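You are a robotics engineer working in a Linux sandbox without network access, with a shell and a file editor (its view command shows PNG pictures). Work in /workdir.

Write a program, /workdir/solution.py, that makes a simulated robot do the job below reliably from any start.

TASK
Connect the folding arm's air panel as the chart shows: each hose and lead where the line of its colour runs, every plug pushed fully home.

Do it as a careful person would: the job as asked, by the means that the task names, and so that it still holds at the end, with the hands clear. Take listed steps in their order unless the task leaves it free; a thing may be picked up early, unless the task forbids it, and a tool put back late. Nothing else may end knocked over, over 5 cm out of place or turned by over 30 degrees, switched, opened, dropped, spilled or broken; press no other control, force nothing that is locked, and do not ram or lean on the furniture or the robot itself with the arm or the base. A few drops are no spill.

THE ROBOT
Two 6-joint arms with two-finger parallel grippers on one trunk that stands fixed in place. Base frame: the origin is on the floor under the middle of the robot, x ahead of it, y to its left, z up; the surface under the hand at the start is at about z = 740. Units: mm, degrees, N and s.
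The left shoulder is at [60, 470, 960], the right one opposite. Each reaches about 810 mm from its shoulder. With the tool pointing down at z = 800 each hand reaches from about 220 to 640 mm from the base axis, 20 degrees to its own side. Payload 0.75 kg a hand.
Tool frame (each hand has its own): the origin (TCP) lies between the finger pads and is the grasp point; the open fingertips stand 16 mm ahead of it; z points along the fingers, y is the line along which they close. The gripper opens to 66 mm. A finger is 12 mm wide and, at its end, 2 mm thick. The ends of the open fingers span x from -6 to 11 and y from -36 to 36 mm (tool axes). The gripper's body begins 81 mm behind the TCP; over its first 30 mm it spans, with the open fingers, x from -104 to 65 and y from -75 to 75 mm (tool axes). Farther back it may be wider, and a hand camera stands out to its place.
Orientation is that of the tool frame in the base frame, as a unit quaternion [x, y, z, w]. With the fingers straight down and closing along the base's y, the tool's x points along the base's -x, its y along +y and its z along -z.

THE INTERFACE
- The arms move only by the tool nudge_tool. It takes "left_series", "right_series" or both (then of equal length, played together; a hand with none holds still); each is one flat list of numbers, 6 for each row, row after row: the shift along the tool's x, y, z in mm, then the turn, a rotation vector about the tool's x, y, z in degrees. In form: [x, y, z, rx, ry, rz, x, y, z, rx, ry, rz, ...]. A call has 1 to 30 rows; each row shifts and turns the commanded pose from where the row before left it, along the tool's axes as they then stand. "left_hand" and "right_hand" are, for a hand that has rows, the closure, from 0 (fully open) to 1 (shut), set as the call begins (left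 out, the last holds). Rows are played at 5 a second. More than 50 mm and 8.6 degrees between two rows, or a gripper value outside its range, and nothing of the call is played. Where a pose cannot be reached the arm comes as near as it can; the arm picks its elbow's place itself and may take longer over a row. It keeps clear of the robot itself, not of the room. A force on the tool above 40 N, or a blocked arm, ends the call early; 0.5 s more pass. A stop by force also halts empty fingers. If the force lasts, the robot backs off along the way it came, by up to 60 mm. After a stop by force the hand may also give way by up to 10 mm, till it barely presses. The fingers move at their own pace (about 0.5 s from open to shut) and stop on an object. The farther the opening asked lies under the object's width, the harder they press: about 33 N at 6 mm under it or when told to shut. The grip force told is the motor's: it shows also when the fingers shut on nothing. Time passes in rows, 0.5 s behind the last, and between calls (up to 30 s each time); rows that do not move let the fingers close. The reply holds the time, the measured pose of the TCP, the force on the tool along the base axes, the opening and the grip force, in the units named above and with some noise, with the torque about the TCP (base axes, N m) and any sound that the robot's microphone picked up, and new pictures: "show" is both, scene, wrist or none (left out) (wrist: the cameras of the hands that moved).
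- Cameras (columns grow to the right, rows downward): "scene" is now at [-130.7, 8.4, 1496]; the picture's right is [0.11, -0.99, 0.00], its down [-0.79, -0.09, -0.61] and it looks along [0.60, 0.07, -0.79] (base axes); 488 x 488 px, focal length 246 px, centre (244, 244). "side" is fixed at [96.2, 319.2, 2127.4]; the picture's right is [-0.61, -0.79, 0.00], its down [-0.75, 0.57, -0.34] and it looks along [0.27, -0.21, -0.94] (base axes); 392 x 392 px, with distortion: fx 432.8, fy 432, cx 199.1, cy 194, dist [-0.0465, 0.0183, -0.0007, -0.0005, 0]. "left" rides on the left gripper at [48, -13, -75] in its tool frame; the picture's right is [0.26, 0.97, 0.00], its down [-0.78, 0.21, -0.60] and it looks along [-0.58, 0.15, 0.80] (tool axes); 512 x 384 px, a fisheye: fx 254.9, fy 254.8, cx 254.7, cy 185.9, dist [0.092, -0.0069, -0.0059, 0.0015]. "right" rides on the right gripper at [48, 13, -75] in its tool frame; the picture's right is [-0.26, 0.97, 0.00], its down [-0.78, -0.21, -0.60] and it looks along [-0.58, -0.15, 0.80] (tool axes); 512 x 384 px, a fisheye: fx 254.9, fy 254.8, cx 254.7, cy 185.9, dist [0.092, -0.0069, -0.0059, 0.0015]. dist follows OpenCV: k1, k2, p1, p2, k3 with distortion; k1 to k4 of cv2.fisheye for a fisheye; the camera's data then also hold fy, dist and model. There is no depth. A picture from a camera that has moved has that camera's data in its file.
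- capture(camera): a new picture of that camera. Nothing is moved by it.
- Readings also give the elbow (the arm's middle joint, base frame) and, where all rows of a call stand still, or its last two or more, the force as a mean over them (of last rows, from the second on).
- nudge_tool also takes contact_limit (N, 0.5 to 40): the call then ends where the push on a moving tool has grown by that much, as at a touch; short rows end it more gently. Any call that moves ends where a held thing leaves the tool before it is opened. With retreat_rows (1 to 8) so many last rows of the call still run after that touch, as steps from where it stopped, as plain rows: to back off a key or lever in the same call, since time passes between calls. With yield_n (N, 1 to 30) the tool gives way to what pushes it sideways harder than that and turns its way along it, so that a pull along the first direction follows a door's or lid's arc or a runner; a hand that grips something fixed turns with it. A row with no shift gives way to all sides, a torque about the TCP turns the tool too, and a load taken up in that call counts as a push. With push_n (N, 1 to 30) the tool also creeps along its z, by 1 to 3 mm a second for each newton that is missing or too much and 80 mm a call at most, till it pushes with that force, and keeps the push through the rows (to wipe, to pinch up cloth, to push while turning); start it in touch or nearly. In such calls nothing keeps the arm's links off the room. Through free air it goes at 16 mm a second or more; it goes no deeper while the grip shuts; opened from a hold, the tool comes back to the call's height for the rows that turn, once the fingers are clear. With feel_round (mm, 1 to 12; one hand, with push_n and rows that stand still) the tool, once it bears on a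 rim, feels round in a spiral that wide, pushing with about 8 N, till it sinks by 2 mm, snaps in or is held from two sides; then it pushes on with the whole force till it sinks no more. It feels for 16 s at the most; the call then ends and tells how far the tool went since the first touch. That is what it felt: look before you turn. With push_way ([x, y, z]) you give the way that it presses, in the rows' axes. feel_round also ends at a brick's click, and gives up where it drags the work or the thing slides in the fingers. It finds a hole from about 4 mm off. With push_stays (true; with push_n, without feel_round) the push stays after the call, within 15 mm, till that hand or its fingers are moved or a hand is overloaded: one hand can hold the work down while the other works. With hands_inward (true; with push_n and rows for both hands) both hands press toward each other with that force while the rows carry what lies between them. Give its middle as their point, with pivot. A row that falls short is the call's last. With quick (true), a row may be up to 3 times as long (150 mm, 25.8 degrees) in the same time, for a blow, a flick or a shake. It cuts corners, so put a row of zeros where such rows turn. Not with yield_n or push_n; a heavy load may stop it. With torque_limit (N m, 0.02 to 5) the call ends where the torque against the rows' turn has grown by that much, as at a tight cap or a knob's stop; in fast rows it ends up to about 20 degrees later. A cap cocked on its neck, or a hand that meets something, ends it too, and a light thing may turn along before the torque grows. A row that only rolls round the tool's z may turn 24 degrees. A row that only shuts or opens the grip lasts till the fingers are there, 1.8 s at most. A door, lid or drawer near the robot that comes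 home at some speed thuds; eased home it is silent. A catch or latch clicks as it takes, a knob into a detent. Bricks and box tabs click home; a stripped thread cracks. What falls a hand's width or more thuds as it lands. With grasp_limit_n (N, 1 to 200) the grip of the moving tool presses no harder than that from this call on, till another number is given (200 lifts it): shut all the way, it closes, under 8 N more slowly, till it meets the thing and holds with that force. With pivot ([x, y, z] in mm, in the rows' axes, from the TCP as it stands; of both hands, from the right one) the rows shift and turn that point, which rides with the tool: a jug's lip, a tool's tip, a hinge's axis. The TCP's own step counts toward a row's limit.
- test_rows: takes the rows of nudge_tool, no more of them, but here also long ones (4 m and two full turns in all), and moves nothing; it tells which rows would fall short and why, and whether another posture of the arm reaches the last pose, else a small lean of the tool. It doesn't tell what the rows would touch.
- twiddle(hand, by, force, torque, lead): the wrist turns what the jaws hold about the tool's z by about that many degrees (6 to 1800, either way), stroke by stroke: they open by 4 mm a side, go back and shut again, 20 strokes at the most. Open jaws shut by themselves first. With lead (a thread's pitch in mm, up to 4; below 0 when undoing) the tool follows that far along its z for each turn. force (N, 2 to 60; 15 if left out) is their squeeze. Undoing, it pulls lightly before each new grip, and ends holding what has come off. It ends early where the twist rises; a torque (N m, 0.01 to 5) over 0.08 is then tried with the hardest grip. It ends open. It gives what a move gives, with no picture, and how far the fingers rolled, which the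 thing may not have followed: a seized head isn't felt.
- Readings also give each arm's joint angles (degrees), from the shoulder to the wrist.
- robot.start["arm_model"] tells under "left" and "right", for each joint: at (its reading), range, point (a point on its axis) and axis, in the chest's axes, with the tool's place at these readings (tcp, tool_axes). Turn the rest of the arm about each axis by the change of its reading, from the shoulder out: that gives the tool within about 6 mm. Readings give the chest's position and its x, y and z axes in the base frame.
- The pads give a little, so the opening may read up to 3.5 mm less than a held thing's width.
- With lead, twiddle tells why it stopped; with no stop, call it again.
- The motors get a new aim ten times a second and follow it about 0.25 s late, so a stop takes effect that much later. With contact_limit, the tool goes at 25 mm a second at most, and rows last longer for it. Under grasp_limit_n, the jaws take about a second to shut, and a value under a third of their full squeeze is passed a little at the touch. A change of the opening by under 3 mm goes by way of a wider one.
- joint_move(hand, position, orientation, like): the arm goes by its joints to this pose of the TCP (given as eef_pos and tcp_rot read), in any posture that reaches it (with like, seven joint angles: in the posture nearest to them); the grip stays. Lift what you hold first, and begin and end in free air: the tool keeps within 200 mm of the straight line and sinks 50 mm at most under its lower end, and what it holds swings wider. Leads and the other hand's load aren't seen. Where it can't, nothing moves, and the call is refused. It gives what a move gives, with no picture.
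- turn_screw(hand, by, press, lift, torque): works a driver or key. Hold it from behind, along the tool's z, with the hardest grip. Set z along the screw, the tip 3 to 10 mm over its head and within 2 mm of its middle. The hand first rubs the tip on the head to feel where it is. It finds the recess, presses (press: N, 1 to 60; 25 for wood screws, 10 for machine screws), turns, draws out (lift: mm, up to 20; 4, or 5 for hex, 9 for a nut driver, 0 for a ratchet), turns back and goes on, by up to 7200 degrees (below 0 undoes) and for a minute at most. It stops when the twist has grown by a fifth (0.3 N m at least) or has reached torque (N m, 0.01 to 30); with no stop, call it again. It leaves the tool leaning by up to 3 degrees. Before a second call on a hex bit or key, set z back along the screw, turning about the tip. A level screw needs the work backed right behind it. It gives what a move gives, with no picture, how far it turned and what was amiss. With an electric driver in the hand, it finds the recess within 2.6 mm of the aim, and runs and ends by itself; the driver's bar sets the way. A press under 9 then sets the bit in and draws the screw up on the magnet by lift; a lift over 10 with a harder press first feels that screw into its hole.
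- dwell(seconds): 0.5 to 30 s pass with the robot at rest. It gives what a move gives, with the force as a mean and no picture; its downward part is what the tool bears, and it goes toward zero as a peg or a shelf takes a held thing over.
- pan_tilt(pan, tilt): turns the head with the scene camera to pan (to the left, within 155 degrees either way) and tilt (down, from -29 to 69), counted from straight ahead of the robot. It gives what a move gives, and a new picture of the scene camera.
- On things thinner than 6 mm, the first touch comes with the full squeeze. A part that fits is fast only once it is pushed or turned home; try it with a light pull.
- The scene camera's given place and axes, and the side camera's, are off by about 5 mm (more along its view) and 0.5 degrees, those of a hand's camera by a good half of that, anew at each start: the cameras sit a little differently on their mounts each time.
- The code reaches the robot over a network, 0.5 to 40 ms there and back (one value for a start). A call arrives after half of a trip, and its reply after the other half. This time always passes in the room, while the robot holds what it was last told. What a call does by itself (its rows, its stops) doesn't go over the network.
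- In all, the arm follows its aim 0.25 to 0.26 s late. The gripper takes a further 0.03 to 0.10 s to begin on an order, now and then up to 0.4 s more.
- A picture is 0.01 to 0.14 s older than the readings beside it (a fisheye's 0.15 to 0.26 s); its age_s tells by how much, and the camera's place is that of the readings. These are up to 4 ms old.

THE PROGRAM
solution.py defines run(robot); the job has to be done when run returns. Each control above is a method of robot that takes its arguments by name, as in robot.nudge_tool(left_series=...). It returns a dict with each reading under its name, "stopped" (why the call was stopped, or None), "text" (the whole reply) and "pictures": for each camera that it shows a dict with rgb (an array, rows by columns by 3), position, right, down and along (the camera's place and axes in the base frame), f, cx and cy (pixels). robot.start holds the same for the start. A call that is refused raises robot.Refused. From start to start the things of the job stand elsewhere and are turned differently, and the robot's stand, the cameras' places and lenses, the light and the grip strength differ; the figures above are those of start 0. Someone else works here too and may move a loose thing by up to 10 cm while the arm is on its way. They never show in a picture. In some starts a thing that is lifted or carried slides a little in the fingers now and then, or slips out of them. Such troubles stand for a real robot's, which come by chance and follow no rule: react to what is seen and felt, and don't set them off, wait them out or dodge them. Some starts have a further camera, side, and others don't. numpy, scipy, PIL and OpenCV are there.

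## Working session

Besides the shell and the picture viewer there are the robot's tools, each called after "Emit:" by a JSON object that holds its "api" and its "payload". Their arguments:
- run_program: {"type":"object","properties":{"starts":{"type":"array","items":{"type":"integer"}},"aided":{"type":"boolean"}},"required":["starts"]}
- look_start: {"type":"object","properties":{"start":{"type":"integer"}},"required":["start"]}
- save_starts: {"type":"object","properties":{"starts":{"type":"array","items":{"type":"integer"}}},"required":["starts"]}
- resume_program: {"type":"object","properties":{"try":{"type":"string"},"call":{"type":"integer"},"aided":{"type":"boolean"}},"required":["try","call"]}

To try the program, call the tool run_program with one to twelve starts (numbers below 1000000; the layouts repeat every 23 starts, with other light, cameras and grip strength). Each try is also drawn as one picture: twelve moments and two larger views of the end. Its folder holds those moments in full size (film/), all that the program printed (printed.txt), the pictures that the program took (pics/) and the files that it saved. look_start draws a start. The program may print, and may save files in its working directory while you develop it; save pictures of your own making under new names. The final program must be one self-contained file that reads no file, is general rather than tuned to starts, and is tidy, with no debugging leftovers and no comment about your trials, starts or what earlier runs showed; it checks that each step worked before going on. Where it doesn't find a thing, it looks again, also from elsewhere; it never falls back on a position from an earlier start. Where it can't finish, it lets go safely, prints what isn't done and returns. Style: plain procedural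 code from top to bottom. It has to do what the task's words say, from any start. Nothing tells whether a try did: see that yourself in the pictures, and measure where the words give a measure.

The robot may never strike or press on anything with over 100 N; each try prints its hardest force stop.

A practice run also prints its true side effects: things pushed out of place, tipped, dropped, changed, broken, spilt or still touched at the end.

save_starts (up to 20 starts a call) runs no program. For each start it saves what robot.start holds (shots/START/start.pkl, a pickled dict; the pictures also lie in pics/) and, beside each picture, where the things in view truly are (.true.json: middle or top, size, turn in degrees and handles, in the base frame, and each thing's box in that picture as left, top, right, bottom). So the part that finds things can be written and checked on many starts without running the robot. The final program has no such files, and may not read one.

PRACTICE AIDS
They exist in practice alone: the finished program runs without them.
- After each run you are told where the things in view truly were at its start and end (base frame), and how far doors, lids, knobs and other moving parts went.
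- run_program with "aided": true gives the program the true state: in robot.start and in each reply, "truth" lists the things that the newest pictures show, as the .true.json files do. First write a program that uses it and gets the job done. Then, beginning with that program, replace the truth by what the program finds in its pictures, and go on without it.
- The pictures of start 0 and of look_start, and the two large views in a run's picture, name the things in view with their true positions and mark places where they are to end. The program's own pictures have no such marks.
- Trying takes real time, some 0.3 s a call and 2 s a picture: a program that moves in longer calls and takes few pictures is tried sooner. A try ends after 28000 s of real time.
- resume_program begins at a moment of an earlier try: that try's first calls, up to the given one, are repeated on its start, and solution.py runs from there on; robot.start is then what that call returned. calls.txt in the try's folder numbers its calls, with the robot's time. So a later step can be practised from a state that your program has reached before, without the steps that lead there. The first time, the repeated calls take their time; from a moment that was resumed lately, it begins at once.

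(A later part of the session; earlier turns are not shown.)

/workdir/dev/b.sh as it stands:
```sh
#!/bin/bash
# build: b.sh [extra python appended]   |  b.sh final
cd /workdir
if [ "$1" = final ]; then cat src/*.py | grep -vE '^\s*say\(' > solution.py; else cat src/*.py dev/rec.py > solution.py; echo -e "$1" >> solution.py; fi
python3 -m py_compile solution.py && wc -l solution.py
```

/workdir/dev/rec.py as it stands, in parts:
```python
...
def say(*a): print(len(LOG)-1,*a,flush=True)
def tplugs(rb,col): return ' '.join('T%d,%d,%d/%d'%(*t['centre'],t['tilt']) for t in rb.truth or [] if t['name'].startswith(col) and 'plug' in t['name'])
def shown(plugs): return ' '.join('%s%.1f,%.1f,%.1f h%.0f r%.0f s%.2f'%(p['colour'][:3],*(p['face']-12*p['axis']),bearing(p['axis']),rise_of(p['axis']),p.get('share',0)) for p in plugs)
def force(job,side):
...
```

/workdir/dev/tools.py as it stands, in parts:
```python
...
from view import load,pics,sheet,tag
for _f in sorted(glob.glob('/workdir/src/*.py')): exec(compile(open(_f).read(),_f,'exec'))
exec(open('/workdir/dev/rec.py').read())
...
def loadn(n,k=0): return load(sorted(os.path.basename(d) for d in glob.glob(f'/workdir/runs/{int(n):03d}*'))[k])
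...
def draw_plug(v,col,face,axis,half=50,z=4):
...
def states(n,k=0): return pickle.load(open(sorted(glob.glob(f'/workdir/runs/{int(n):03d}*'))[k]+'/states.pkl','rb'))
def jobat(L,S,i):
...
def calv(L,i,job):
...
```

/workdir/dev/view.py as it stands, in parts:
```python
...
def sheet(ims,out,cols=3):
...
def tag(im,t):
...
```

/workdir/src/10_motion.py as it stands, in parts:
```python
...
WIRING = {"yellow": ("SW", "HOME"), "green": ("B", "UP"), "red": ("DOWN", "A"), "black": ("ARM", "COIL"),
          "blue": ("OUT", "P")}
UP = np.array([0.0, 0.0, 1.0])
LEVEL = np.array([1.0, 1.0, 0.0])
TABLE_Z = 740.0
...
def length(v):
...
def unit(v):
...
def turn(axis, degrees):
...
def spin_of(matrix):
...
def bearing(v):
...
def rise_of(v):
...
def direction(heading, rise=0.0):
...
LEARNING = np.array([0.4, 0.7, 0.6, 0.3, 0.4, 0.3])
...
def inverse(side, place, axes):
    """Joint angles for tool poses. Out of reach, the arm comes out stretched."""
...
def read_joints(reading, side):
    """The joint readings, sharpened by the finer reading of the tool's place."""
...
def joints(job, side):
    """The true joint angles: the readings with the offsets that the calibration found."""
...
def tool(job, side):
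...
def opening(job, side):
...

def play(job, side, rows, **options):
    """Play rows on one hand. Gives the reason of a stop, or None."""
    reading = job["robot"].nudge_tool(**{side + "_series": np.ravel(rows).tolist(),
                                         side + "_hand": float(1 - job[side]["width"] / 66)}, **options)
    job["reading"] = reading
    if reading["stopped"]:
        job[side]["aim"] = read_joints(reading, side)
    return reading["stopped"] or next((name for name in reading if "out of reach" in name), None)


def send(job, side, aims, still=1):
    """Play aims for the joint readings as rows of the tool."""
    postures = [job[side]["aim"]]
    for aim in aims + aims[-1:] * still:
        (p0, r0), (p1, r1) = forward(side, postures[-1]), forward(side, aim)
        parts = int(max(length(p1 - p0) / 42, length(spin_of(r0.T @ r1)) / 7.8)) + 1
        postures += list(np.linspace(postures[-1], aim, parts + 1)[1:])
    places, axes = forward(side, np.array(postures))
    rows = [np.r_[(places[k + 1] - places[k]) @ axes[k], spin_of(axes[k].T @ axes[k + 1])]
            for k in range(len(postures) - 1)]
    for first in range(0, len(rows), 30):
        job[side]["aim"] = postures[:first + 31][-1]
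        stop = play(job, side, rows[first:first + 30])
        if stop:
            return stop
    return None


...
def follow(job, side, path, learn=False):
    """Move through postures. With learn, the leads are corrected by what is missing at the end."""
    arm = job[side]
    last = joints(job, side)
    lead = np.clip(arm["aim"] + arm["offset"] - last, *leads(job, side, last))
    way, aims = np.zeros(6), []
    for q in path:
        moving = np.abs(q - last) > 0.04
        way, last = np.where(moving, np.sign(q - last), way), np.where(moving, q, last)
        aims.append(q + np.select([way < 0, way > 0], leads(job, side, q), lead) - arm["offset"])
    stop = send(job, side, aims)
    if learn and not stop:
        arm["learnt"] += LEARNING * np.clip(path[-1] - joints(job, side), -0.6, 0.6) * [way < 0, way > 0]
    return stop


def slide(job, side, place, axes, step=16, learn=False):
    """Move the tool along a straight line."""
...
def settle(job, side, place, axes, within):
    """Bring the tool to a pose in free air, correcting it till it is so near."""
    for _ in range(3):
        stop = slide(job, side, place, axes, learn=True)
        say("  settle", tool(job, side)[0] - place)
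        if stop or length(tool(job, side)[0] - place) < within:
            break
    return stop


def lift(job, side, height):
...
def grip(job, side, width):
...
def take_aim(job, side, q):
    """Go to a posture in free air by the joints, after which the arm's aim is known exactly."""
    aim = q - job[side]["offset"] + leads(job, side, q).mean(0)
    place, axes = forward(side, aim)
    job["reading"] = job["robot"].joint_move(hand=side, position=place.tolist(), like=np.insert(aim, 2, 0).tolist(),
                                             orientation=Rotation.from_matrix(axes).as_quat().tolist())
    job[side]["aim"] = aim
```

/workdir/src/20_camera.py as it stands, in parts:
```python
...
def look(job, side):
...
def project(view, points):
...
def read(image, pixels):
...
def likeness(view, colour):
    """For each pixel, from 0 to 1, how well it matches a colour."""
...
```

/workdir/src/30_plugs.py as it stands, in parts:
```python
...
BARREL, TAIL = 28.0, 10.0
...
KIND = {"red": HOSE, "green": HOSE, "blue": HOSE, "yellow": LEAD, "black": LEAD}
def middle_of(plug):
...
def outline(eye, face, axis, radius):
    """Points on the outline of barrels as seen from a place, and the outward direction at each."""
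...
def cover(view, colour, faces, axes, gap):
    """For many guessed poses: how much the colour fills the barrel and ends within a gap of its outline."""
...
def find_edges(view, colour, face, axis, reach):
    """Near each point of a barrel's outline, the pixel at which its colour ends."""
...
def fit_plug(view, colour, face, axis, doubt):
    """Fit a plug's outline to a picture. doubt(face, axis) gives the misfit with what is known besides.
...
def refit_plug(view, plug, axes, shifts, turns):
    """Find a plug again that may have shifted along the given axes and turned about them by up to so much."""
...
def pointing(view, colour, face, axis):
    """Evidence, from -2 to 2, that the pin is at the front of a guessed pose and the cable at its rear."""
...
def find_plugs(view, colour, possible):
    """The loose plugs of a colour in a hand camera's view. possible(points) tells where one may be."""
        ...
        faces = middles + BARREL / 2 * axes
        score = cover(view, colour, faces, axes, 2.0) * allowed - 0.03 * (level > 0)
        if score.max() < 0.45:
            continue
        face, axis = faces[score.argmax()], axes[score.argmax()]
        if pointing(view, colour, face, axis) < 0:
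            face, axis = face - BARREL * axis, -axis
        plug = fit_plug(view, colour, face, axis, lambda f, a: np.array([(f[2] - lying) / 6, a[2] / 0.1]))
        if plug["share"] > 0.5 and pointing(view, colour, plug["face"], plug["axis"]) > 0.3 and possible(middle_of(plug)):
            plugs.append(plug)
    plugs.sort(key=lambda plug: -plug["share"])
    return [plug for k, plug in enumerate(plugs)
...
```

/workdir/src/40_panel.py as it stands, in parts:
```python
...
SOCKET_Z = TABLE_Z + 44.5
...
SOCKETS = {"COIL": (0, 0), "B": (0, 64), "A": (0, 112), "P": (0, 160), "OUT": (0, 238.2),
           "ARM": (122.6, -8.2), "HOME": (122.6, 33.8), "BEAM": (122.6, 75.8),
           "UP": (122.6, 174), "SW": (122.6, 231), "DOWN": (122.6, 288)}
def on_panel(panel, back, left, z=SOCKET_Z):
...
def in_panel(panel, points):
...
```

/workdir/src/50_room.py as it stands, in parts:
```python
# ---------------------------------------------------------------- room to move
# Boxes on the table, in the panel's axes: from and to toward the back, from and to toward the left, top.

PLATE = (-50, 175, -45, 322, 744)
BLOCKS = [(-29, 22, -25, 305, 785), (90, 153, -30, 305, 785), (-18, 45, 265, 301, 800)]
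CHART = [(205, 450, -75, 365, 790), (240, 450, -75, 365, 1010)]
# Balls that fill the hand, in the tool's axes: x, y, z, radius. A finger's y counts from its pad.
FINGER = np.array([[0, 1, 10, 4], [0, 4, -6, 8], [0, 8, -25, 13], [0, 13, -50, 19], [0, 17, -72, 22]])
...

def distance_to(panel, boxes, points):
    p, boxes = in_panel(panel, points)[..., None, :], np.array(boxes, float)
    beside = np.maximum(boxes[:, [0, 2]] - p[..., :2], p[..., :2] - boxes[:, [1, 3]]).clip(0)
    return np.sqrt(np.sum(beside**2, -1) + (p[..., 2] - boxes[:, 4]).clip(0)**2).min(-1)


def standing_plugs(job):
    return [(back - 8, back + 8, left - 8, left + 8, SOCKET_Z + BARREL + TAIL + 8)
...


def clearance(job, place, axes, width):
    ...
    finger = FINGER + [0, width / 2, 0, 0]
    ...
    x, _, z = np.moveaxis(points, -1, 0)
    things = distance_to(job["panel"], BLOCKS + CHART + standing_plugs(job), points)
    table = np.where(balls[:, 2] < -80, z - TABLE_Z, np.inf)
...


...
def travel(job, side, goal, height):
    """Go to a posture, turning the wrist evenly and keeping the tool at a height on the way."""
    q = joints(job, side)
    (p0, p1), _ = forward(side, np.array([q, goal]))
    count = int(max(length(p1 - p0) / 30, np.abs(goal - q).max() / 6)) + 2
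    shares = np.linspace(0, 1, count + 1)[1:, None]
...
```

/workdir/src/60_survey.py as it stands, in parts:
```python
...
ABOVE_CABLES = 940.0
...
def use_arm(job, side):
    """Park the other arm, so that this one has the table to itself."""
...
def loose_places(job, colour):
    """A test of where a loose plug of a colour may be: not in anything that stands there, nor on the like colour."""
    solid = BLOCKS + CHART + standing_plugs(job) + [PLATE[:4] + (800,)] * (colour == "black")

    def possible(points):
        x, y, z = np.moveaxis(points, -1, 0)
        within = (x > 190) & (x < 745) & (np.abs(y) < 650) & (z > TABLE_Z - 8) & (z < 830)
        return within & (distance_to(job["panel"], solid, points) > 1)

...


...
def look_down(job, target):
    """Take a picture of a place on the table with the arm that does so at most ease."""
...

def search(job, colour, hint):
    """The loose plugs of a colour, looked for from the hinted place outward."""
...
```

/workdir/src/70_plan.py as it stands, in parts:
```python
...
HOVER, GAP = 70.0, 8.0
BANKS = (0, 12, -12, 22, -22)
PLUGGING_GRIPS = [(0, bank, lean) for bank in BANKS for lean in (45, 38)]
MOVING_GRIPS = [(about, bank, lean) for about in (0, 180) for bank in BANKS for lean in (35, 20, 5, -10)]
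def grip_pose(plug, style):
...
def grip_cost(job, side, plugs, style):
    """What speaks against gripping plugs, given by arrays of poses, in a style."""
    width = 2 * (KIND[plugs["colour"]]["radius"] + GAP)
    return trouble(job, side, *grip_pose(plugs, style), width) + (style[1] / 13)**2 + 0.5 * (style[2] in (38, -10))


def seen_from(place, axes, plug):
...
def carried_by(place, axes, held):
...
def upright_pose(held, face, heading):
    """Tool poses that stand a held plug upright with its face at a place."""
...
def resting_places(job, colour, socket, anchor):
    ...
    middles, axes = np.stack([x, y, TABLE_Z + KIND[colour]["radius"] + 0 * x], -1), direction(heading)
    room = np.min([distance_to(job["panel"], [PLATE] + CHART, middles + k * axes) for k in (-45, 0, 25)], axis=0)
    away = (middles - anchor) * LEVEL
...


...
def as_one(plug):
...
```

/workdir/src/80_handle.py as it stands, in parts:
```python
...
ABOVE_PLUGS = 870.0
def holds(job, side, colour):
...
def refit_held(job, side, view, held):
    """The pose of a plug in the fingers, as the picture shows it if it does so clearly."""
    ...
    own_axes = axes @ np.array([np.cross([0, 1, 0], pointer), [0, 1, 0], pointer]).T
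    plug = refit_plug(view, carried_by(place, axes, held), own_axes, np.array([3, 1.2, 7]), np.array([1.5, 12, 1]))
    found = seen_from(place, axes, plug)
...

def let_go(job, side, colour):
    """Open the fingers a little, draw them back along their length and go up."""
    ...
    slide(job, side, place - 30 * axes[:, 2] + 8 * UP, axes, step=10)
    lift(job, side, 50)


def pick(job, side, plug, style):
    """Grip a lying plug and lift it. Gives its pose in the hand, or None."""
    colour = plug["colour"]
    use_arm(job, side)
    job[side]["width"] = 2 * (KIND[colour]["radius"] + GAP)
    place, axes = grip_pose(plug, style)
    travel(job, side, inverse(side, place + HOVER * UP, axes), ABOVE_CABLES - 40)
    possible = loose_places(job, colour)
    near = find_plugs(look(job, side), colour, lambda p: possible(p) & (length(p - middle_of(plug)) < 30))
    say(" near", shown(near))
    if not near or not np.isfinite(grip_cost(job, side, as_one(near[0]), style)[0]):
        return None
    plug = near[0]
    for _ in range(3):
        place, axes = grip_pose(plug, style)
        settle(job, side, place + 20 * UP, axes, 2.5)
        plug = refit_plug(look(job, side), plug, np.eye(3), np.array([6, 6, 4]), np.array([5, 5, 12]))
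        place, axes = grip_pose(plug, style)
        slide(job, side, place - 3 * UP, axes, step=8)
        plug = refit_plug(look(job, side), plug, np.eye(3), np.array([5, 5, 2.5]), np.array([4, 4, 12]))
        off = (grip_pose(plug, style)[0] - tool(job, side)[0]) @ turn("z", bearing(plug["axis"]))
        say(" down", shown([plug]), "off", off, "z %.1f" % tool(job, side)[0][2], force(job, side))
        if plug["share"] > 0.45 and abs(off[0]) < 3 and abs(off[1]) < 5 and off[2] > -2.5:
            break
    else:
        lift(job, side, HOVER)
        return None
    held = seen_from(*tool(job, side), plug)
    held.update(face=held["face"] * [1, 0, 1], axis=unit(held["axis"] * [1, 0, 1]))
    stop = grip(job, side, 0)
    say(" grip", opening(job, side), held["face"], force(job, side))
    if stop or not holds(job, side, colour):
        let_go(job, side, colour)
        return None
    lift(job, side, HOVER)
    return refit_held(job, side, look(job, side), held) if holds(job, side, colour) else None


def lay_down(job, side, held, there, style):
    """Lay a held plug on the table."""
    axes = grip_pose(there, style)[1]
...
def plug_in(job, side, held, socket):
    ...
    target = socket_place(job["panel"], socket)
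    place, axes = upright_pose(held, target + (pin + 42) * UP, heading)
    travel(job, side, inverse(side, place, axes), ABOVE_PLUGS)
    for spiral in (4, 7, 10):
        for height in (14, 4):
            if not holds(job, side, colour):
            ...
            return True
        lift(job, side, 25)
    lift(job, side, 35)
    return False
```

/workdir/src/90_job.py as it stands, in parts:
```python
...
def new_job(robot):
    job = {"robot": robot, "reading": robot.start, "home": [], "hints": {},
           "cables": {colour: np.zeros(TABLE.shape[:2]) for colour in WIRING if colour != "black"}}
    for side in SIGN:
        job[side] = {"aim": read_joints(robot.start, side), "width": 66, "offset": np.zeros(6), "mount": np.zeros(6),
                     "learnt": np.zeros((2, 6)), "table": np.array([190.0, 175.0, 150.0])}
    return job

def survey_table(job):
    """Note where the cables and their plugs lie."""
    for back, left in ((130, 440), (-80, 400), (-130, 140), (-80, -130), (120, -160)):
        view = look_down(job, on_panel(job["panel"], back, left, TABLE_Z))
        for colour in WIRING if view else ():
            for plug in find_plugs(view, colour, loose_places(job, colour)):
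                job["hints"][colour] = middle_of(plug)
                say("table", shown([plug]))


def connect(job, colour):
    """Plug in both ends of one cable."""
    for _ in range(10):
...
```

View /workdir/runs/010_start0/film.png

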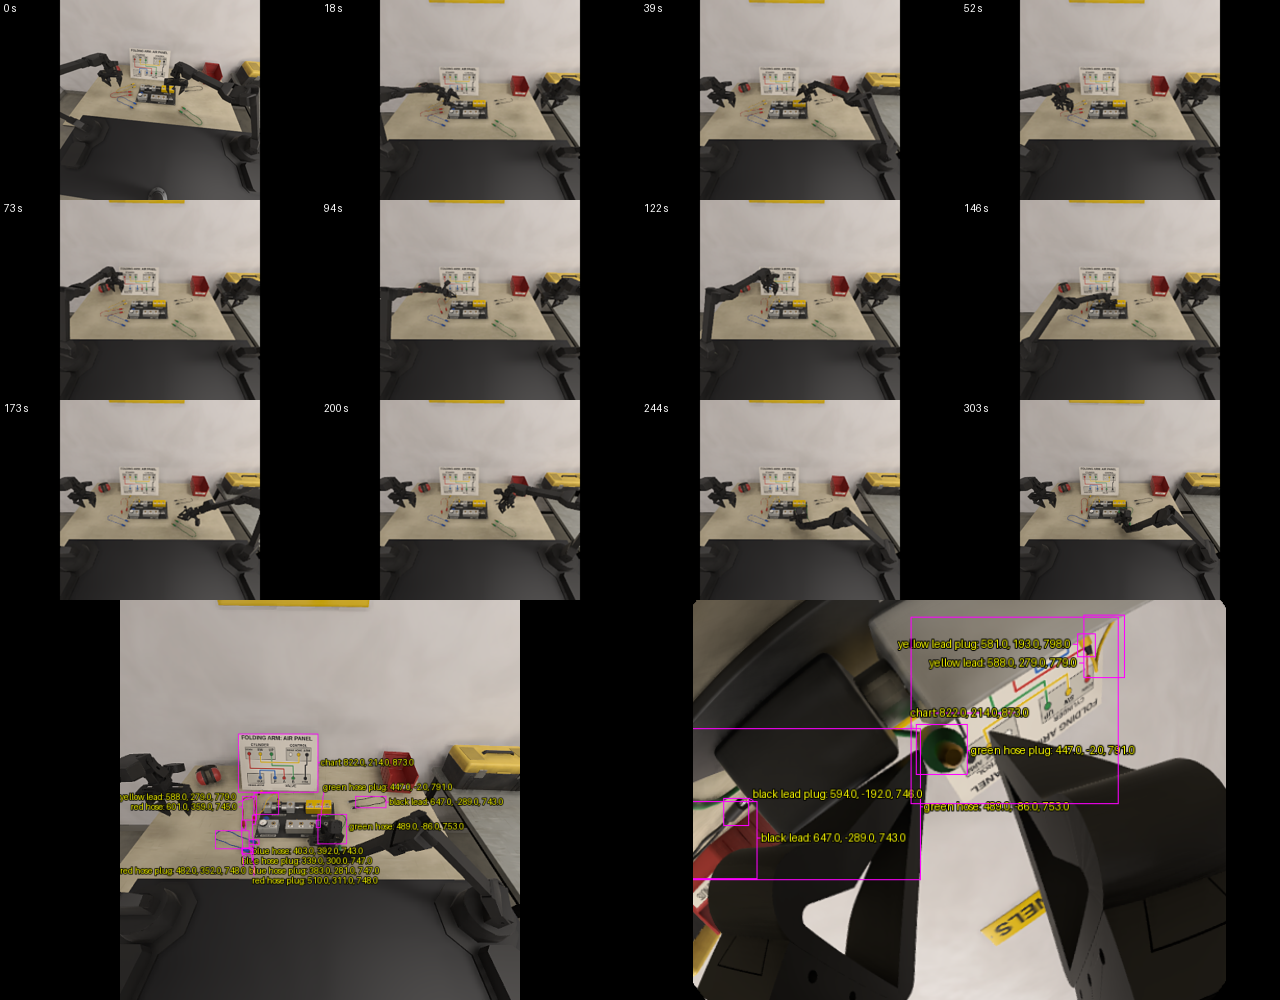

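```bash
cd /workdir; python3 dev/view.py 010 45,68,72,76,114,130,133,135,137 3 1; cd dev; python3 - <<'E'
from tools import *
L=loadn(10)
for i in (62,141,152,163): print(i,[l for l in L[i][2]['text'].split('\n') if not l.startswith(('left_','right_','chest','head'))][1:])
for i in (140,141,143): r=L[i][2]; print(i,r['t'],r['right_eef_pos'],r['right_joint angles'])
S=states(10); print(S[140]['right']['aim'],S[141]['right']['aim'],S[143]['right']['aim'])
E
sed -n '/^14[0-9]/,/^16[0-3]/p' ../runs/010_start0/printed.txt | grep settle | cut -c1-60 | paste - - -; grep settle ../runs/010_start0/printed.txt | head -14 | paste - - -
```

```text
62 ["left joints allow a turn about the tool's z of: [50.0, -290.0]", 'the left tool went since the first touch: [-0.3, 0.6, -6.7]', 'heard: snap', 'stopped in row 2 (left hand): it sank and bears again, or is held from two sides; the commanded pose is now the measured one']
141 ["right joints allow a turn about the tool's z of: [20.0, -320.0]", 'the right tool went since the first touch: [0.2, 2.4, -4.0]']
152 ["right joints allow a turn about the tool's z of: [60.0, -290.0]", 'the right tool went since the first touch: [0.4, -8.1, -0.5]']
163 ["right joints allow a turn about the tool's z of: [30.0, -320.0]", 'the right tool went since the first touch: [0.2, -10.1, -0.4]']
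140 225.7 [429.7, 40.5, 813.5] [66.9, 54.3, 0.0, 82.7, -113.1, 49.7, 140.6]
141 244.4 [432.0, 47.9, 806.8] [66.8, 57.4, 0.0, 81.0, -119.1, 52.2, 147.2]
143 245.7 [432.3, 47.5, 805.7] [66.6, 57.9, 0.0, 81.5, -121.7, 53.4, 150.7]
[  66.53   51.86   82.84 -114.16   50.2   141.13] [  66.53   51.86   82.84 -114.16   50.2   141.13] [  66.53   51.36   82.81 -117.64   51.02  144.73]
140   settle [-1.7 -0.9 -3.7]	145   settle [  5.8  -0.8 -14. ]	146   settle [  5.7  -1.  -13.9]
147   settle [  5.7  -1.  -13.8]	149   settle [ 5.1 -0.6 -3.9]	150   settle [ 4.2  0.3 -3.8]
151   settle [ 3.6  2.1 -2. ]	156   settle [ 15.3  -8.9 -19. ]	157   settle [  9.2 -13.6 -18.8]
158   settle [  5.6 -15.2 -18.9]	160   settle [ 18.6  -6.8 -12.5]	
49   settle [ 0.6  0.3 -0.2]	59   settle [ 0.5  0.9 -0.5]	61   settle [-0.4 -0.3 -1.2]
89   settle [ 4.7 -1.  11.6]	90   settle [ 2.5 -0.5  5.6]	91   settle [0.5 0.3 1.2]
95   settle [2.3 0.8 3.6]	96   settle [2.6 2.  2.1]	97   settle [ 3.3  0.7 -0.2]
101   settle [ 1.8  1.7 -0.1]	127   settle [0.3 1.1 0.3]	136   settle [-1.1  0.7  0.6]
138   settle [-1.8  3.8  0.6]	139   settle [-1.6  0.1 -3.1]	
```

View /workdir/v/s.png

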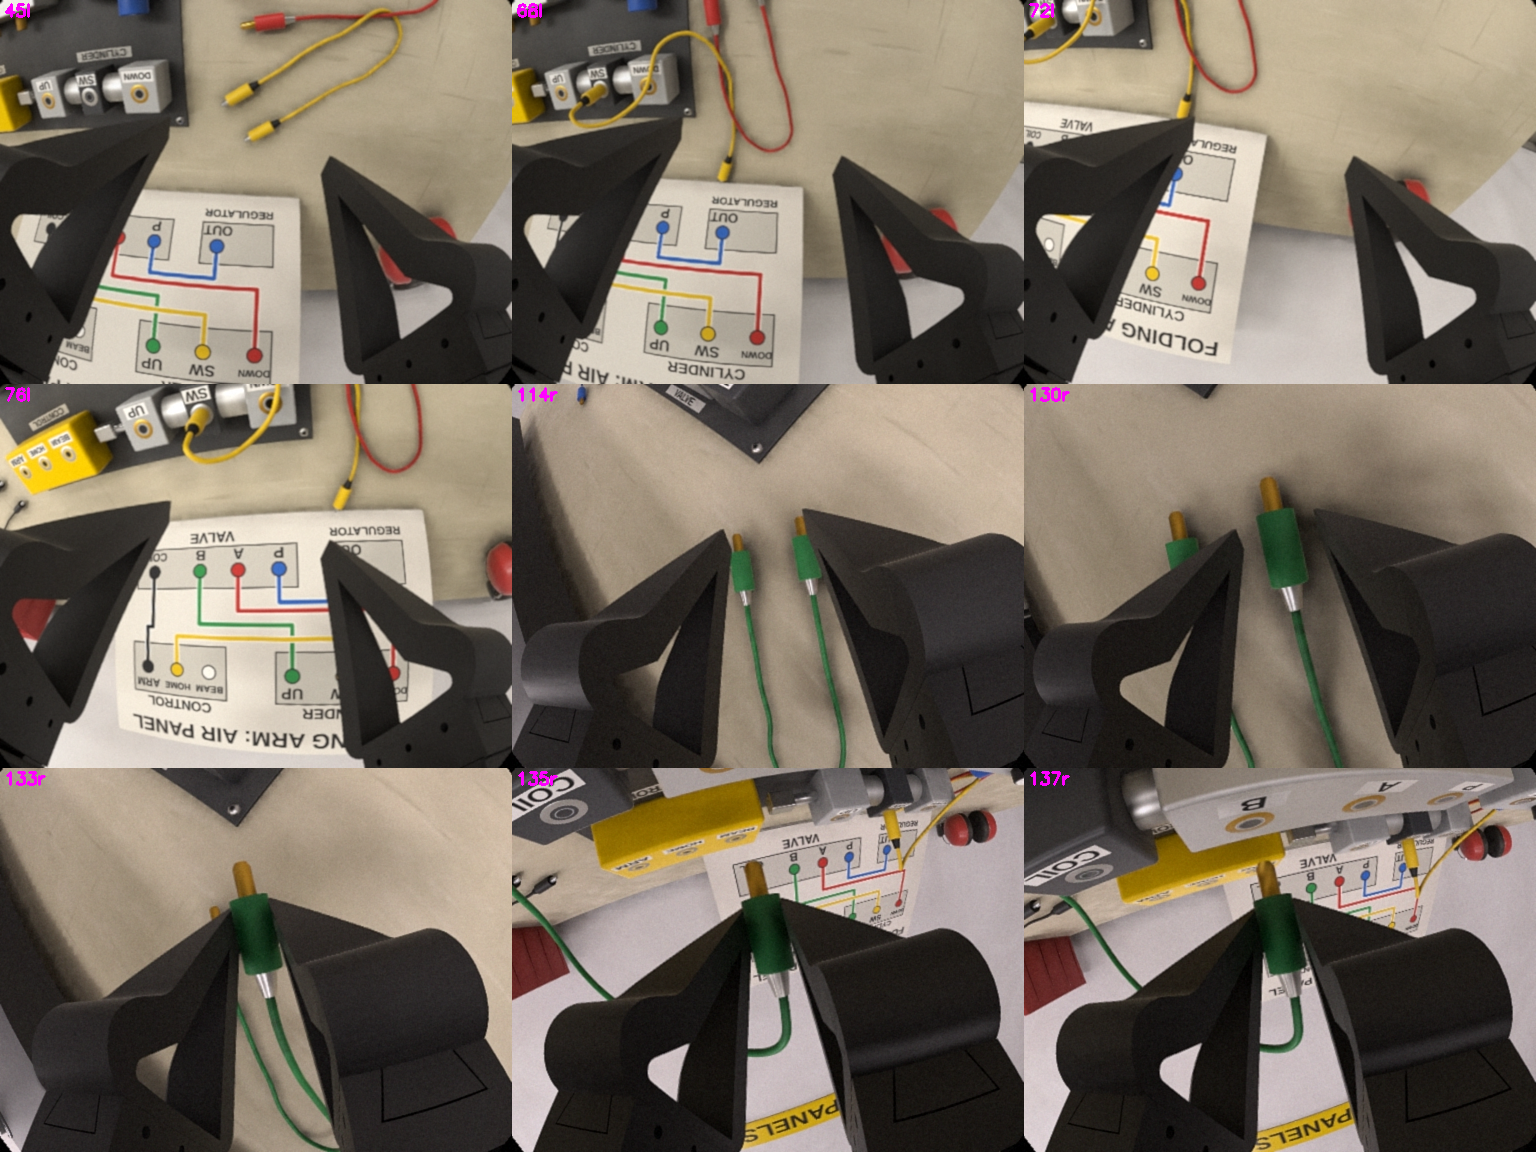

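```bash
cd /workdir/dev; cat > t13.py <<'E'
from tools import *
L=loadn(10); S=states(10); ims=[]
for i in (130,133,135,137,142,148,153):
    job=jobat(L,S,i); v=calv(L,i,job); p,R=tool(job,'right'); out=[]
    for al in (40,46,52,58,64,70,76):
        a0=np.array([np.sin(np.radians(al)),0,np.cos(np.radians(al))]); f0=np.array([0,-1,7.5])+14*a0
        h=carried_by(p,R,{'colour':'green','face':f0,'axis':a0}); own=R@np.array([np.cross([0,1,0],a0),[0,1,0],a0]).T
        pl=refit_plug(v,h,own,np.array([5,3,7.]),np.array([4,0.2,1.])); out.append('%d:%.2f'%(al,pl['share']))
        if al in (52,70) and i in(130,133,137,148): ims.append(tag(draw_plug(v,'green',pl['face'],pl['axis'],62,3),f'{i} {al}'))
    print(i,*out,'lean %.1f'%(90+rise_of(R[:,2])),[t['tilt'] for t in L[i][2]['truth'] if t['name']=='green hose plug'])
sheet(ims,'/workdir/v/s.png',4)
E
python3 t13.py
```

```text
130 40:0.82 46:0.82 52:0.95 58:0.95 64:0.90 70:0.68 76:0.70 lean 33.9 [90, 90]
133 40:0.55 46:0.62 52:0.75 58:0.72 64:0.72 70:0.72 76:0.68 lean 33.5 [90, 91]
135 40:0.47 46:0.50 52:0.62 58:0.78 64:0.78 70:0.75 76:0.60 lean 67.0 [76, 7]
137 40:0.55 46:0.57 52:0.70 58:0.60 64:0.65 70:0.72 76:0.75 lean 66.1 [90, 6]
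142 40:0.68 46:0.62 52:0.62 58:0.60 64:0.57 70:0.60 76:0.60 lean 78.5 [90, 28]
148 40:0.82 46:0.82 52:0.78 58:0.70 64:0.62 70:0.57 76:0.62 lean 51.3 [90, 3]
153 40:0.65 46:0.80 52:0.78 58:0.70 64:0.60 70:0.60 76:0.55 lean 55.1 [90, 7]
```

View /workdir/v/s.png

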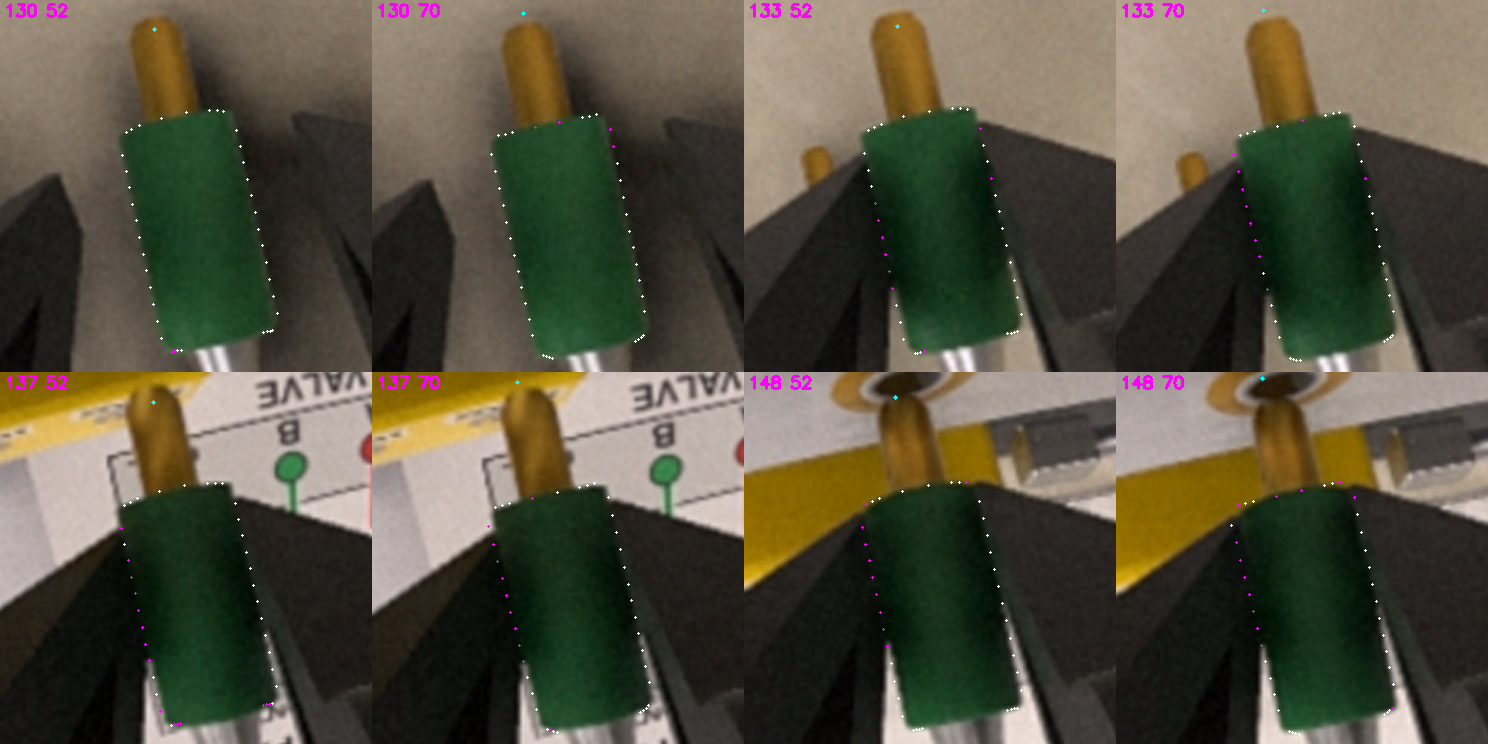

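```bash
cd /workdir; cat > dev/ed.py <<'E'
import glob
def rep(old,new,count=1):
    hits=[f for f in sorted(glob.glob('/workdir/src/*.py')) if old in open(f).read()]
    assert len(hits)>=1,('not found',old[:60])
    n=sum(open(f).read().count(old) for f in hits)
    assert count==0 or n==count,(n,old[:60])
    for f in hits: s=open(f).read(); open(f,'w').write(s.replace(old,new))
def fn(name,new):
    "replace a whole top-level function"
    import re
    for f in sorted(glob.glob('/workdir/src/*.py')):
        s=open(f).read(); m=re.search(r'^def %s\(.*?(?=\n\n\n|\n*\Z)'%name,s,re.S|re.M)
        if m:
            s=s[:m.start()]+new.strip('\n')+s[m.end():] if new else s[:m.start()]+s[m.end():].lstrip('\n')
            open(f,'w').write(s); return
    raise Exception(name)
E
cd dev; python3 - <<'E'
from ed import *
fn('play','''
def play(job, side, rows, **options):
    """Play rows on one hand. Gives the reason of a stop, or None."""
    arm = job[side]
    reading = job["reading"] = job["robot"].nudge_tool(
        **{side + "_series": np.ravel(rows).tolist(), side + "_hand": float(1 - arm["width"] / 66)}, **options)
    stop = reading["stopped"] or next((name for name in reading if "out of reach" in name), None)
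    if stop or options:
        arm["aim"], arm["sure"] = read_joints(reading, side), bool(reading["stopped"])
    return stop
''')
rep('''length(spin_of(r0.T @ r1)) / 7.8)) + 1''','''length(spin_of(r0.T @ r1)) / 7.6,
                        np.abs(aim - postures[-1]).max() / 8)) + 1''')
rep('''        arm["learnt"] += LEARNING * np.clip(path[-1] - joints(job, side), -0.6, 0.6) * [way < 0, way > 0]''',
'''        missing = np.clip(path[-1] - joints(job, side), -0.6, 0.6)
        arm["learnt"] = np.clip(arm["learnt"] + LEARNING * missing * [way < 0, way > 0], -0.9, 0.9)''')
rep('''    job[side]["aim"] = aim
''','''    job[side].update(aim=aim, sure=True)
''')
rep('''"width": 66, "offset": np.zeros(6), "mount": np.zeros(6),
                     "learnt": np.zeros((2, 6)), "table"''','''"sure": False, "width": 66, "learnt": np.zeros((2, 6)),
                     "offset": np.zeros(6), "mount": np.zeros(6), "table"''')
rep('''    q = joints(job, side)
    (p0, p1), _''','''    if not job[side]["sure"]:
        take_aim(job, side, joints(job, side))
    q = joints(job, side)
    (p0, p1), _''')
rep("np.abs(goal - q).max() / 6)) + 2","np.abs(goal - q).max() / 7)) + 2")
# chart
rep('''# Boxes on the table, in the panel's axes: from and to toward the back, from and to toward the left, top.

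PLATE = (-50, 175, -45, 322, 744)
BLOCKS = [(-29, 22, -25, 305, 785), (90, 153, -30, 305, 785), (-18, 45, 265, 301, 800)]
CHART = [(205, 450, -75, 365, 790), (240, 450, -75, 365, 1010)]
''','''# Boxes on the table, in the panel's axes: from and to toward the back, from and to toward the left, top, and how
# far the front leans back for each mm of height.

PLATE = (-50, 175, -45, 322, 744, 0)
BLOCKS = [(-29, 22, -25, 305, 785, 0), (90, 153, -30, 305, 785, 0), (-18, 45, 265, 301, 800, 0)]
''')
fn('distance_to','''
def distance_to(panel, boxes, points):
    back, left, z = np.moveaxis(in_panel(panel, points)[..., None], -2, 0)
    near, far, right_end, left_end, top, slope = np.array(boxes, float).T
    gaps = np.maximum(near + slope * (z - TABLE_Z) - back, back - far), np.maximum(right_end - left, left - left_end), z - top
    return np.sqrt(sum(gap.clip(0)**2 for gap in gaps)).min(-1)
''')
fn('standing_plugs','''
def standing(job):
    """The boxes of the panel's blocks, the chart and the plugs that are home."""
    return BLOCKS + job["chart"] + [(back - 8, back + 8, left - 8, left + 8, SOCKET_Z + BARREL + TAIL + 8, 0)
                                    for back, left in (SOCKETS[name] for name in job["home"])]
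''')
rep('BLOCKS + CHART + standing_plugs(job), points','standing(job), points')
rep('''    solid = BLOCKS + CHART + standing_plugs(job) + [PLATE[:4] + (800,)] * (colour == "black")
''','''    solid = standing(job) + [PLATE[:4] + (800, 0)] * (colour == "black") + job["decoys"][colour]
''')
rep('(x < 745)','(x < 790)')
rep('solid, points) > 1)','solid, points) > 3)')
rep('[PLATE] + CHART, middles','[PLATE] + job["chart"], middles')
rep('''"home": [], "hints": {},
''','''"home": [], "hints": {},
           "chart": [(200, 500, -150, 450, 1010, 0.45)], "decoys": {colour: [] for colour in WIRING},
''')
rep('''def search(job''','''def measure_chart(job, views):
    """Boxes round the two halves of the chart, from where the views show paper behind the panel."""
    back, left = np.meshgrid(np.arange(190.0, 350, 4), np.arange(-200.0, 520, 10))
    paper = np.zeros(back.shape, bool)
    for view in views:
        light = np.log((read(view["image"], project(view, on_panel(job["panel"], back, left, TABLE_Z))) + 4) / view["table"])
        paper |= (light[..., 2] - light[..., 0] > 0.08) & (light[..., 2] > 0)
    paper = ndimage.binary_opening(paper, np.ones((3, 4)))
    feet, lefts = back[0, paper.argmax(1)][paper.any(1)], left[paper.any(1), 0]
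    if len(feet) > 15:
        at_foot = feet < np.percentile(feet, 25) + 35
        feet, lefts = feet[at_foot], lefts[at_foot]
        middle = (lefts[0] + lefts[-1]) / 2
        job["chart"] = [(np.median(feet[lefts < middle]), 500, middle - 220, middle, 1010, 0.45),
                        (np.median(feet[lefts >= middle]), 500, middle, middle + 220, 1010, 0.45)]
    say("chart", job["chart"], len(feet))


def search(job''')
fn('survey_table','''
def survey_table(job):
    """Note where the chart stands and where the cables and their plugs lie."""
    places = ((210, 0), (110, -170), (-90, -130), (-130, 140), (-70, 400), (110, 440), (210, 290))
    views = [look_down(job, on_panel(job["panel"], back, left, TABLE_Z)) for back, left in places]
    measure_chart(job, [view for view in (views[0], views[-1]) if view])
    for colour in WIRING:
        plugs = [plug for view in views if view for plug in find_plugs(view, colour, loose_places(job, colour))]
        if plugs:
            job["hints"][colour] = middle_of(max(plugs, key=lambda plug: plug["share"]))
        say("table", shown(plugs))
''')
rep('''        if plug["share"] > 0.5 and pointing(view, colour, plug["face"], plug["axis"]) > 0.3 and possible(middle_of(plug)):
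            plugs.append(plug)''','''        if abs(plug["face"][2] - lying) < 12 and abs(rise_of(plug["axis"])) < 9:
            plug = fit_plug(view, colour, plug["face"], unit(plug["axis"] * LEVEL),
                            lambda f, a: np.array([(f[2] - lying) / 2, a[2] / 0.01]))
        if plug["share"] > 0.55 and pointing(view, colour, plug["face"], plug["axis"]) > 0.3 and possible(middle_of(plug)):
            plugs.append(plug)''')
rep("np.array([3, 1.2, 7]), np.array([1.5, 12, 1]))","np.array([3, 1.2, 7]), np.array([1.5, 2, 1]))")
rep("PLUGGING_GRIPS = [(0, bank, lean) for bank in BANKS for lean in (45, 38)]","PLUGGING_GRIPS = [(0, bank, lean) for bank in BANKS for lean in (45, 39)]")
rep("0.5 * (style[2] in (38, -10))","1.5 * (style[2] in (39, -10))")
fn('pick','''
def pick(job, side, plug, style):
    """Grip a lying plug and lift it. Gives its pose in the hand, or None."""
    colour = plug["colour"]
    use_arm(job, side)
    place, axes = grip_pose(plug, style)
    above = unit(UP - axes[2, 1] * axes[:, 1])
    job[side]["width"] = 56
    travel(job, side, inverse(side, place + HOVER * above, axes), ABOVE_CABLES - 40)
    possible = loose_places(job, colour)
    near = find_plugs(look(job, side), colour, lambda p: possible(p) & (length(p - middle_of(plug)) < 25))
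    say(" near", shown(near))
    if not near or not np.isfinite(grip_cost(job, side, as_one(near[0]), style)[0]):
        return None
    plug = near[0]
    job[side]["width"] = 2 * (KIND[colour]["radius"] + GAP)
    for height in (22, -3, 14, -3, 14, -5):
        place, axes = grip_pose(plug, style)
        if height > 0:
            settle(job, side, place + height * above, axes, 2.5)
        else:
            slide(job, side, place + height * above, axes, step=8)
        plug = refit_plug(look(job, side), plug, np.eye(3), np.array([6, 6, 4]), np.array([1, 1, 12]))
        off = (grip_pose(plug, style)[0] - tool(job, side)[0]) @ turn("z", bearing(plug["axis"]))
        say(" down", height, shown([plug]), "off", off, "z %.1f" % tool(job, side)[0][2], force(job, side))
        gripping = height < 0 and abs(off[0]) < 3 and abs(off[1]) < 5 and off[2] > -2.5 - abs(style[1]) / 8
        if gripping or plug["share"] < 0.35:
            break
    if not gripping or plug["share"] < 0.35:
        lift(job, side, HOVER)
        return None
    held = seen_from(*tool(job, side), plug)
    held.update(face=held["face"] * [1, 0, 1], axis=unit(held["axis"] * [1, 0, 1]))
    stop = grip(job, side, 0)
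    say(" grip", opening(job, side), held["face"], force(job, side))
    if stop or not holds(job, side, colour):
        let_go(job, side, colour)
        return None
    lift(job, side, HOVER)
    return refit_held(job, side, look(job, side), held) if holds(job, side, colour) else None
''')
rep('''    place, axes = upright_pose(held, target + (pin + 42) * UP, heading)
    travel(job, side, inverse(side, place, axes), ABOVE_PLUGS)
    for spiral in (4, 7, 10):
''','''    for spiral in (4, 7):
        travel(job, side, inverse(side, *upright_pose(held, target + (pin + 42) * UP, heading)), ABOVE_PLUGS)
''')
rep('''        lift(job, side, 25)
    lift(job, side, 35)
    return False''','''        lift(job, side, 50)
    return False''')
rep('''        say("  settle", tool(job, side)[0] - place)
''','')
rep('''            break
    return stop
''','''            break
    else:
        say("  settle", tool(job, side)[0] - place)
    return stop
''')
E
python3 - <<'E'
from tools import *
L=loadn(10); S=states(10); job=jobat(L,S,76); job['chart']=[]
measure_chart(job,[calv(L,76,job),calv(L,41,job)]); print(job['panel'])
job['decoys']={c:[] for c in KIND}
for i in (68,72,76,86,107): print(i,shown(find_plugs(calv(L,i,job),'yellow',loose_places(job,'yellow'))))
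E
grep -n "else:$" -A2 ../src/10_motion.py | head
```

```text
-1 chart [(np.float64(274.0), 500, np.float64(55.0), np.float64(275.0), 1010, 0.45), (np.float64(278.0), 500, np.float64(275.0), np.float64(495.0), 1010, 0.45)] 42
[454.97 -40.77   0.53]
68 
72 
76 
86 
107 
211:    else:
212-        say("  settle", tool(job, side)[0] - place)
213-    return stop
```

```bash
cd /workdir/dev; python3 - <<'E'
from ed import *
rep('''    else:
        say("  settle", tool(job, side)[0] - place)
''','''    say_if(length(tool(job, side)[0] - place) > within, "  settle", tool(job, side)[0] - place)
''')
E
sed -i "s/say\\\\('/say(_if)?\\\\('/" b.sh; grep say b.sh; sed -i "s/^def tplugs/def say_if(c,*a):\n    if c: say(*a)\ndef tplugs/" rec.py
cat > t14.py <<'E'
from tools import *
L=loadn(10); S=states(10); job=jobat(L,S,76); ims=[]
for i in (68,72,76):
    v=calv(L,i,job); a=direction(-18.); f=np.array([702,316,746.5])+12*a
    p=refit_plug(v,{'colour':'yellow','face':f,'axis':a},np.eye(3),np.array([12,12,2.]),np.array([1,1,30.]))
    print(shown([p]),cover(v,'yellow',p['face'][None],p['axis'][None],2.0),pointing(v,'yellow',p['face'],p['axis']),length(v['position']-f))
    ims.append(draw_plug(v,'yellow',p['face'],p['axis'],30,6))
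    c=project(v,p['face']-8*p['axis']).astype(int)-30
    ims.append(np.uint8(cv2.warpAffine(likeness(v,'yellow'),np.array([[6.,0,-c[0]*6],[0,6,-c[1]*6]]),(360,360))[...,None]*[255,255,255]))
sheet(ims,'/workdir/v/s.png',6)
E
python3 t14.py
```

```text
if [ "$1" = final ]; then cat src/*.py | grep -vE '^\s*say(_if)?\(' > solution.py; else cat src/*.py dev/rec.py > solution.py; echo -e "$1" >> solution.py; fi
yel707.6,320.2,745.9 h-15 r-0 s0.72 [0.63] 1.4739103 353.2432977597858
yel703.9,319.1,746.1 h-17 r0 s0.65 [0.79] 0.9800146 342.99600939664396
yel705.8,317.8,745.9 h-15 r0 s0.70 [0.72] 1.7233226 323.1988662101498
```

View /workdir/v/s.png

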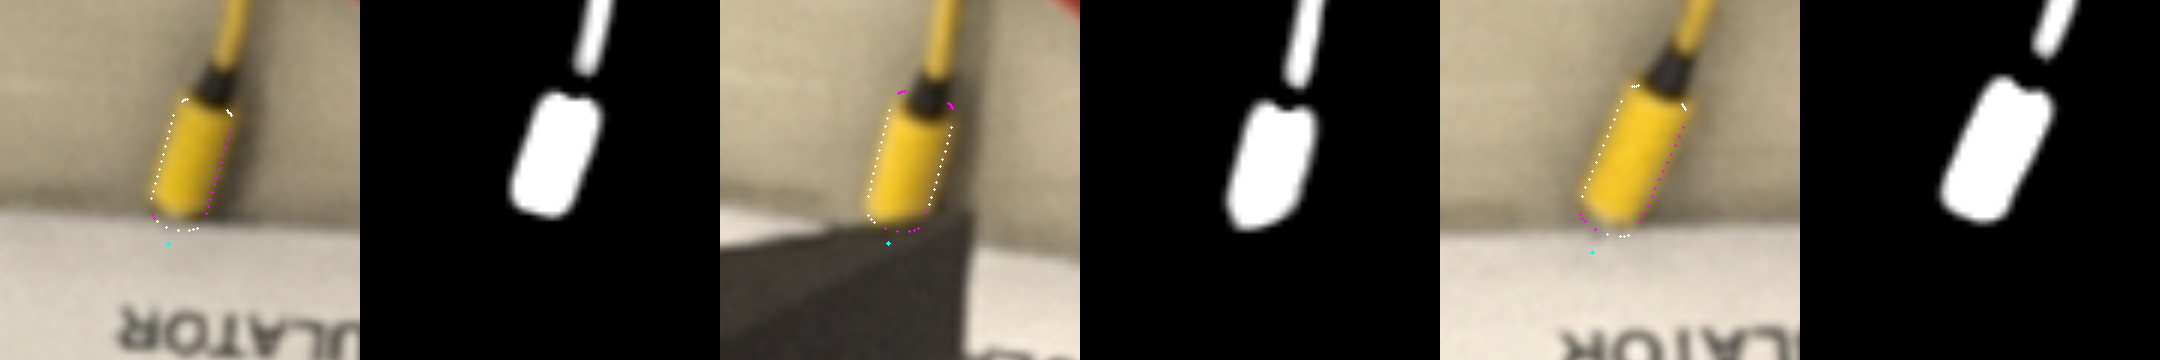

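```bash
cd /workdir/dev; cat > t14.py <<'E'
from tools import *
L=loadn(10); S=states(10); ims=[]
for i in (48,50,52,55,60,63):
    job=jobat(L,S,i); v=calv(L,i,job); p,R=tool(job,'left')
    if i<53:
        a=direction(-57.); f=np.array([588.8,340.4,746.5])+12*a
        pl=refit_plug(v,{'colour':'yellow','face':f,'axis':a},np.eye(3),np.array([6,6,6.]),np.array([1,1,12.]))
    else:
        a=np.array([.788,0,.616]); pl=refit_plug(v,carried_by(p,R,{'colour':'yellow','face':np.array([10,0,17.8]),'axis':a}),R,np.array([4,2,4.]),np.array([1,1,1.]))
    sp,ow,fo=find_edges(v,'yellow',pl['face'],pl['axis'],4); g=np.sum((sp-project(v,outline(v['position'],pl['face'],pl['axis'],6.5)[0]))*ow,1)*length(v['position']-pl['face'])/255
    print(i,shown([pl]),[np.median(g[a:b][fo[a:b]]).round(2) for a,b in((0,12),(12,24),(24,32),(32,40))])
    ims.append(draw_plug(v,'yellow',pl['face'],pl['axis'],64,2))
sheet(ims,'/workdir/v/s.png',6)
E
python3 t14.py 2>&1 | grep -v Warn
```

```text
48 yel587.1,340.4,746.6 h-56 r-0 s1.00 [np.float64(-0.04), np.float64(-0.03), np.float64(-0.01), np.float64(0.03)]
50 yel588.6,340.2,748.1 h-57 r-0 s1.00 [np.float64(-0.02), np.float64(-0.02), np.float64(0.03), np.float64(0.04)]
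52 yel588.9,340.4,748.3 h-56 r-0 s0.95 [np.float64(-0.03), np.float64(-0.05), np.float64(0.04), np.float64(0.03)]
55 yel589.5,341.5,811.2 h-57 r-3 s0.75 [np.float64(-0.09), np.float64(-0.34), np.float64(0.02), np.float64(0.06)]
60 yel575.1,188.3,818.9 h-28 r-88 s0.72 [np.float64(-0.06), np.float64(-0.16), np.float64(0.01), np.float64(0.08)]
63 yel574.1,190.4,796.1 h-51 r-87 s0.38 [np.float64(-0.03), np.float64(-0.4), np.float64(0.11), np.float64(0.76)]
```

View /workdir/v/s.png

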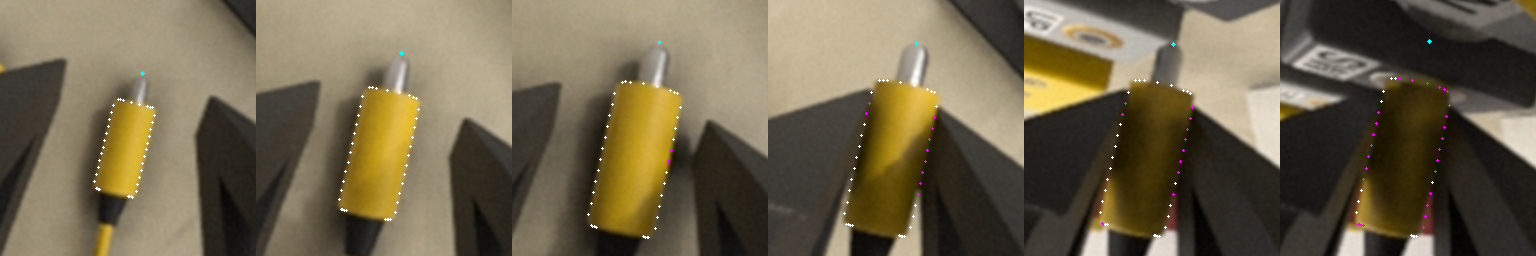

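```bash
cd /workdir/dev; cat > t14.py <<'E'
from tools import *
L=loadn(10); S=states(10); job=jobat(L,S,76); job['chart']=[]
measure_chart(job,[calv(L,76,job),calv(L,41,job)]); job['decoys']={c:[] for c in KIND}
_f=fit_plug
def fit_plug(v,c,f,a,d):
    p=_f(v,c,f,a,d); print('   ',shown([{'colour':c,'face':f,'axis':a}]),'->',shown([p]),pointing(v,c,p['face'],p['axis']).round(2)); return p
import tools; tools.fit_plug=fit_plug
for i in (68,72,76): print(i,shown(find_plugs(calv(L,i,job),'yellow',loose_places(job,'yellow'))))
E
python3 t14.py 2>&1 | grep -v Warn
```

```text
-1 chart [(np.float64(274.0), 500, np.float64(55.0), np.float64(275.0), 1010, 0.45), (np.float64(278.0), 500, np.float64(275.0), np.float64(495.0), 1010, 0.45)] 42
    yel488.1,110.2,765.8 h80 r30 s0.00 -> yel489.6,81.6,736.0 h88 r35 s0.07 -0.06
    yel704.6,321.0,746.5 h-20 r-0 s0.00 -> yel722.4,316.2,721.1 h-16 r-10 s0.82 1.01
68 
    yel584.6,174.7,791.5 h-80 r0 s0.00 -> yel590.9,158.4,773.0 h-77 r-5 s0.38 -0.49
    yel705.2,318.8,746.5 h-20 r0 s0.00 -> yel709.7,316.1,738.8 h-19 r-22 s0.47 -0.04
72 
    yel701.0,318.6,746.5 h-20 r0 s0.00 -> yel725.0,323.9,718.3 h-24 r18 s0.93 2.0
76 
```

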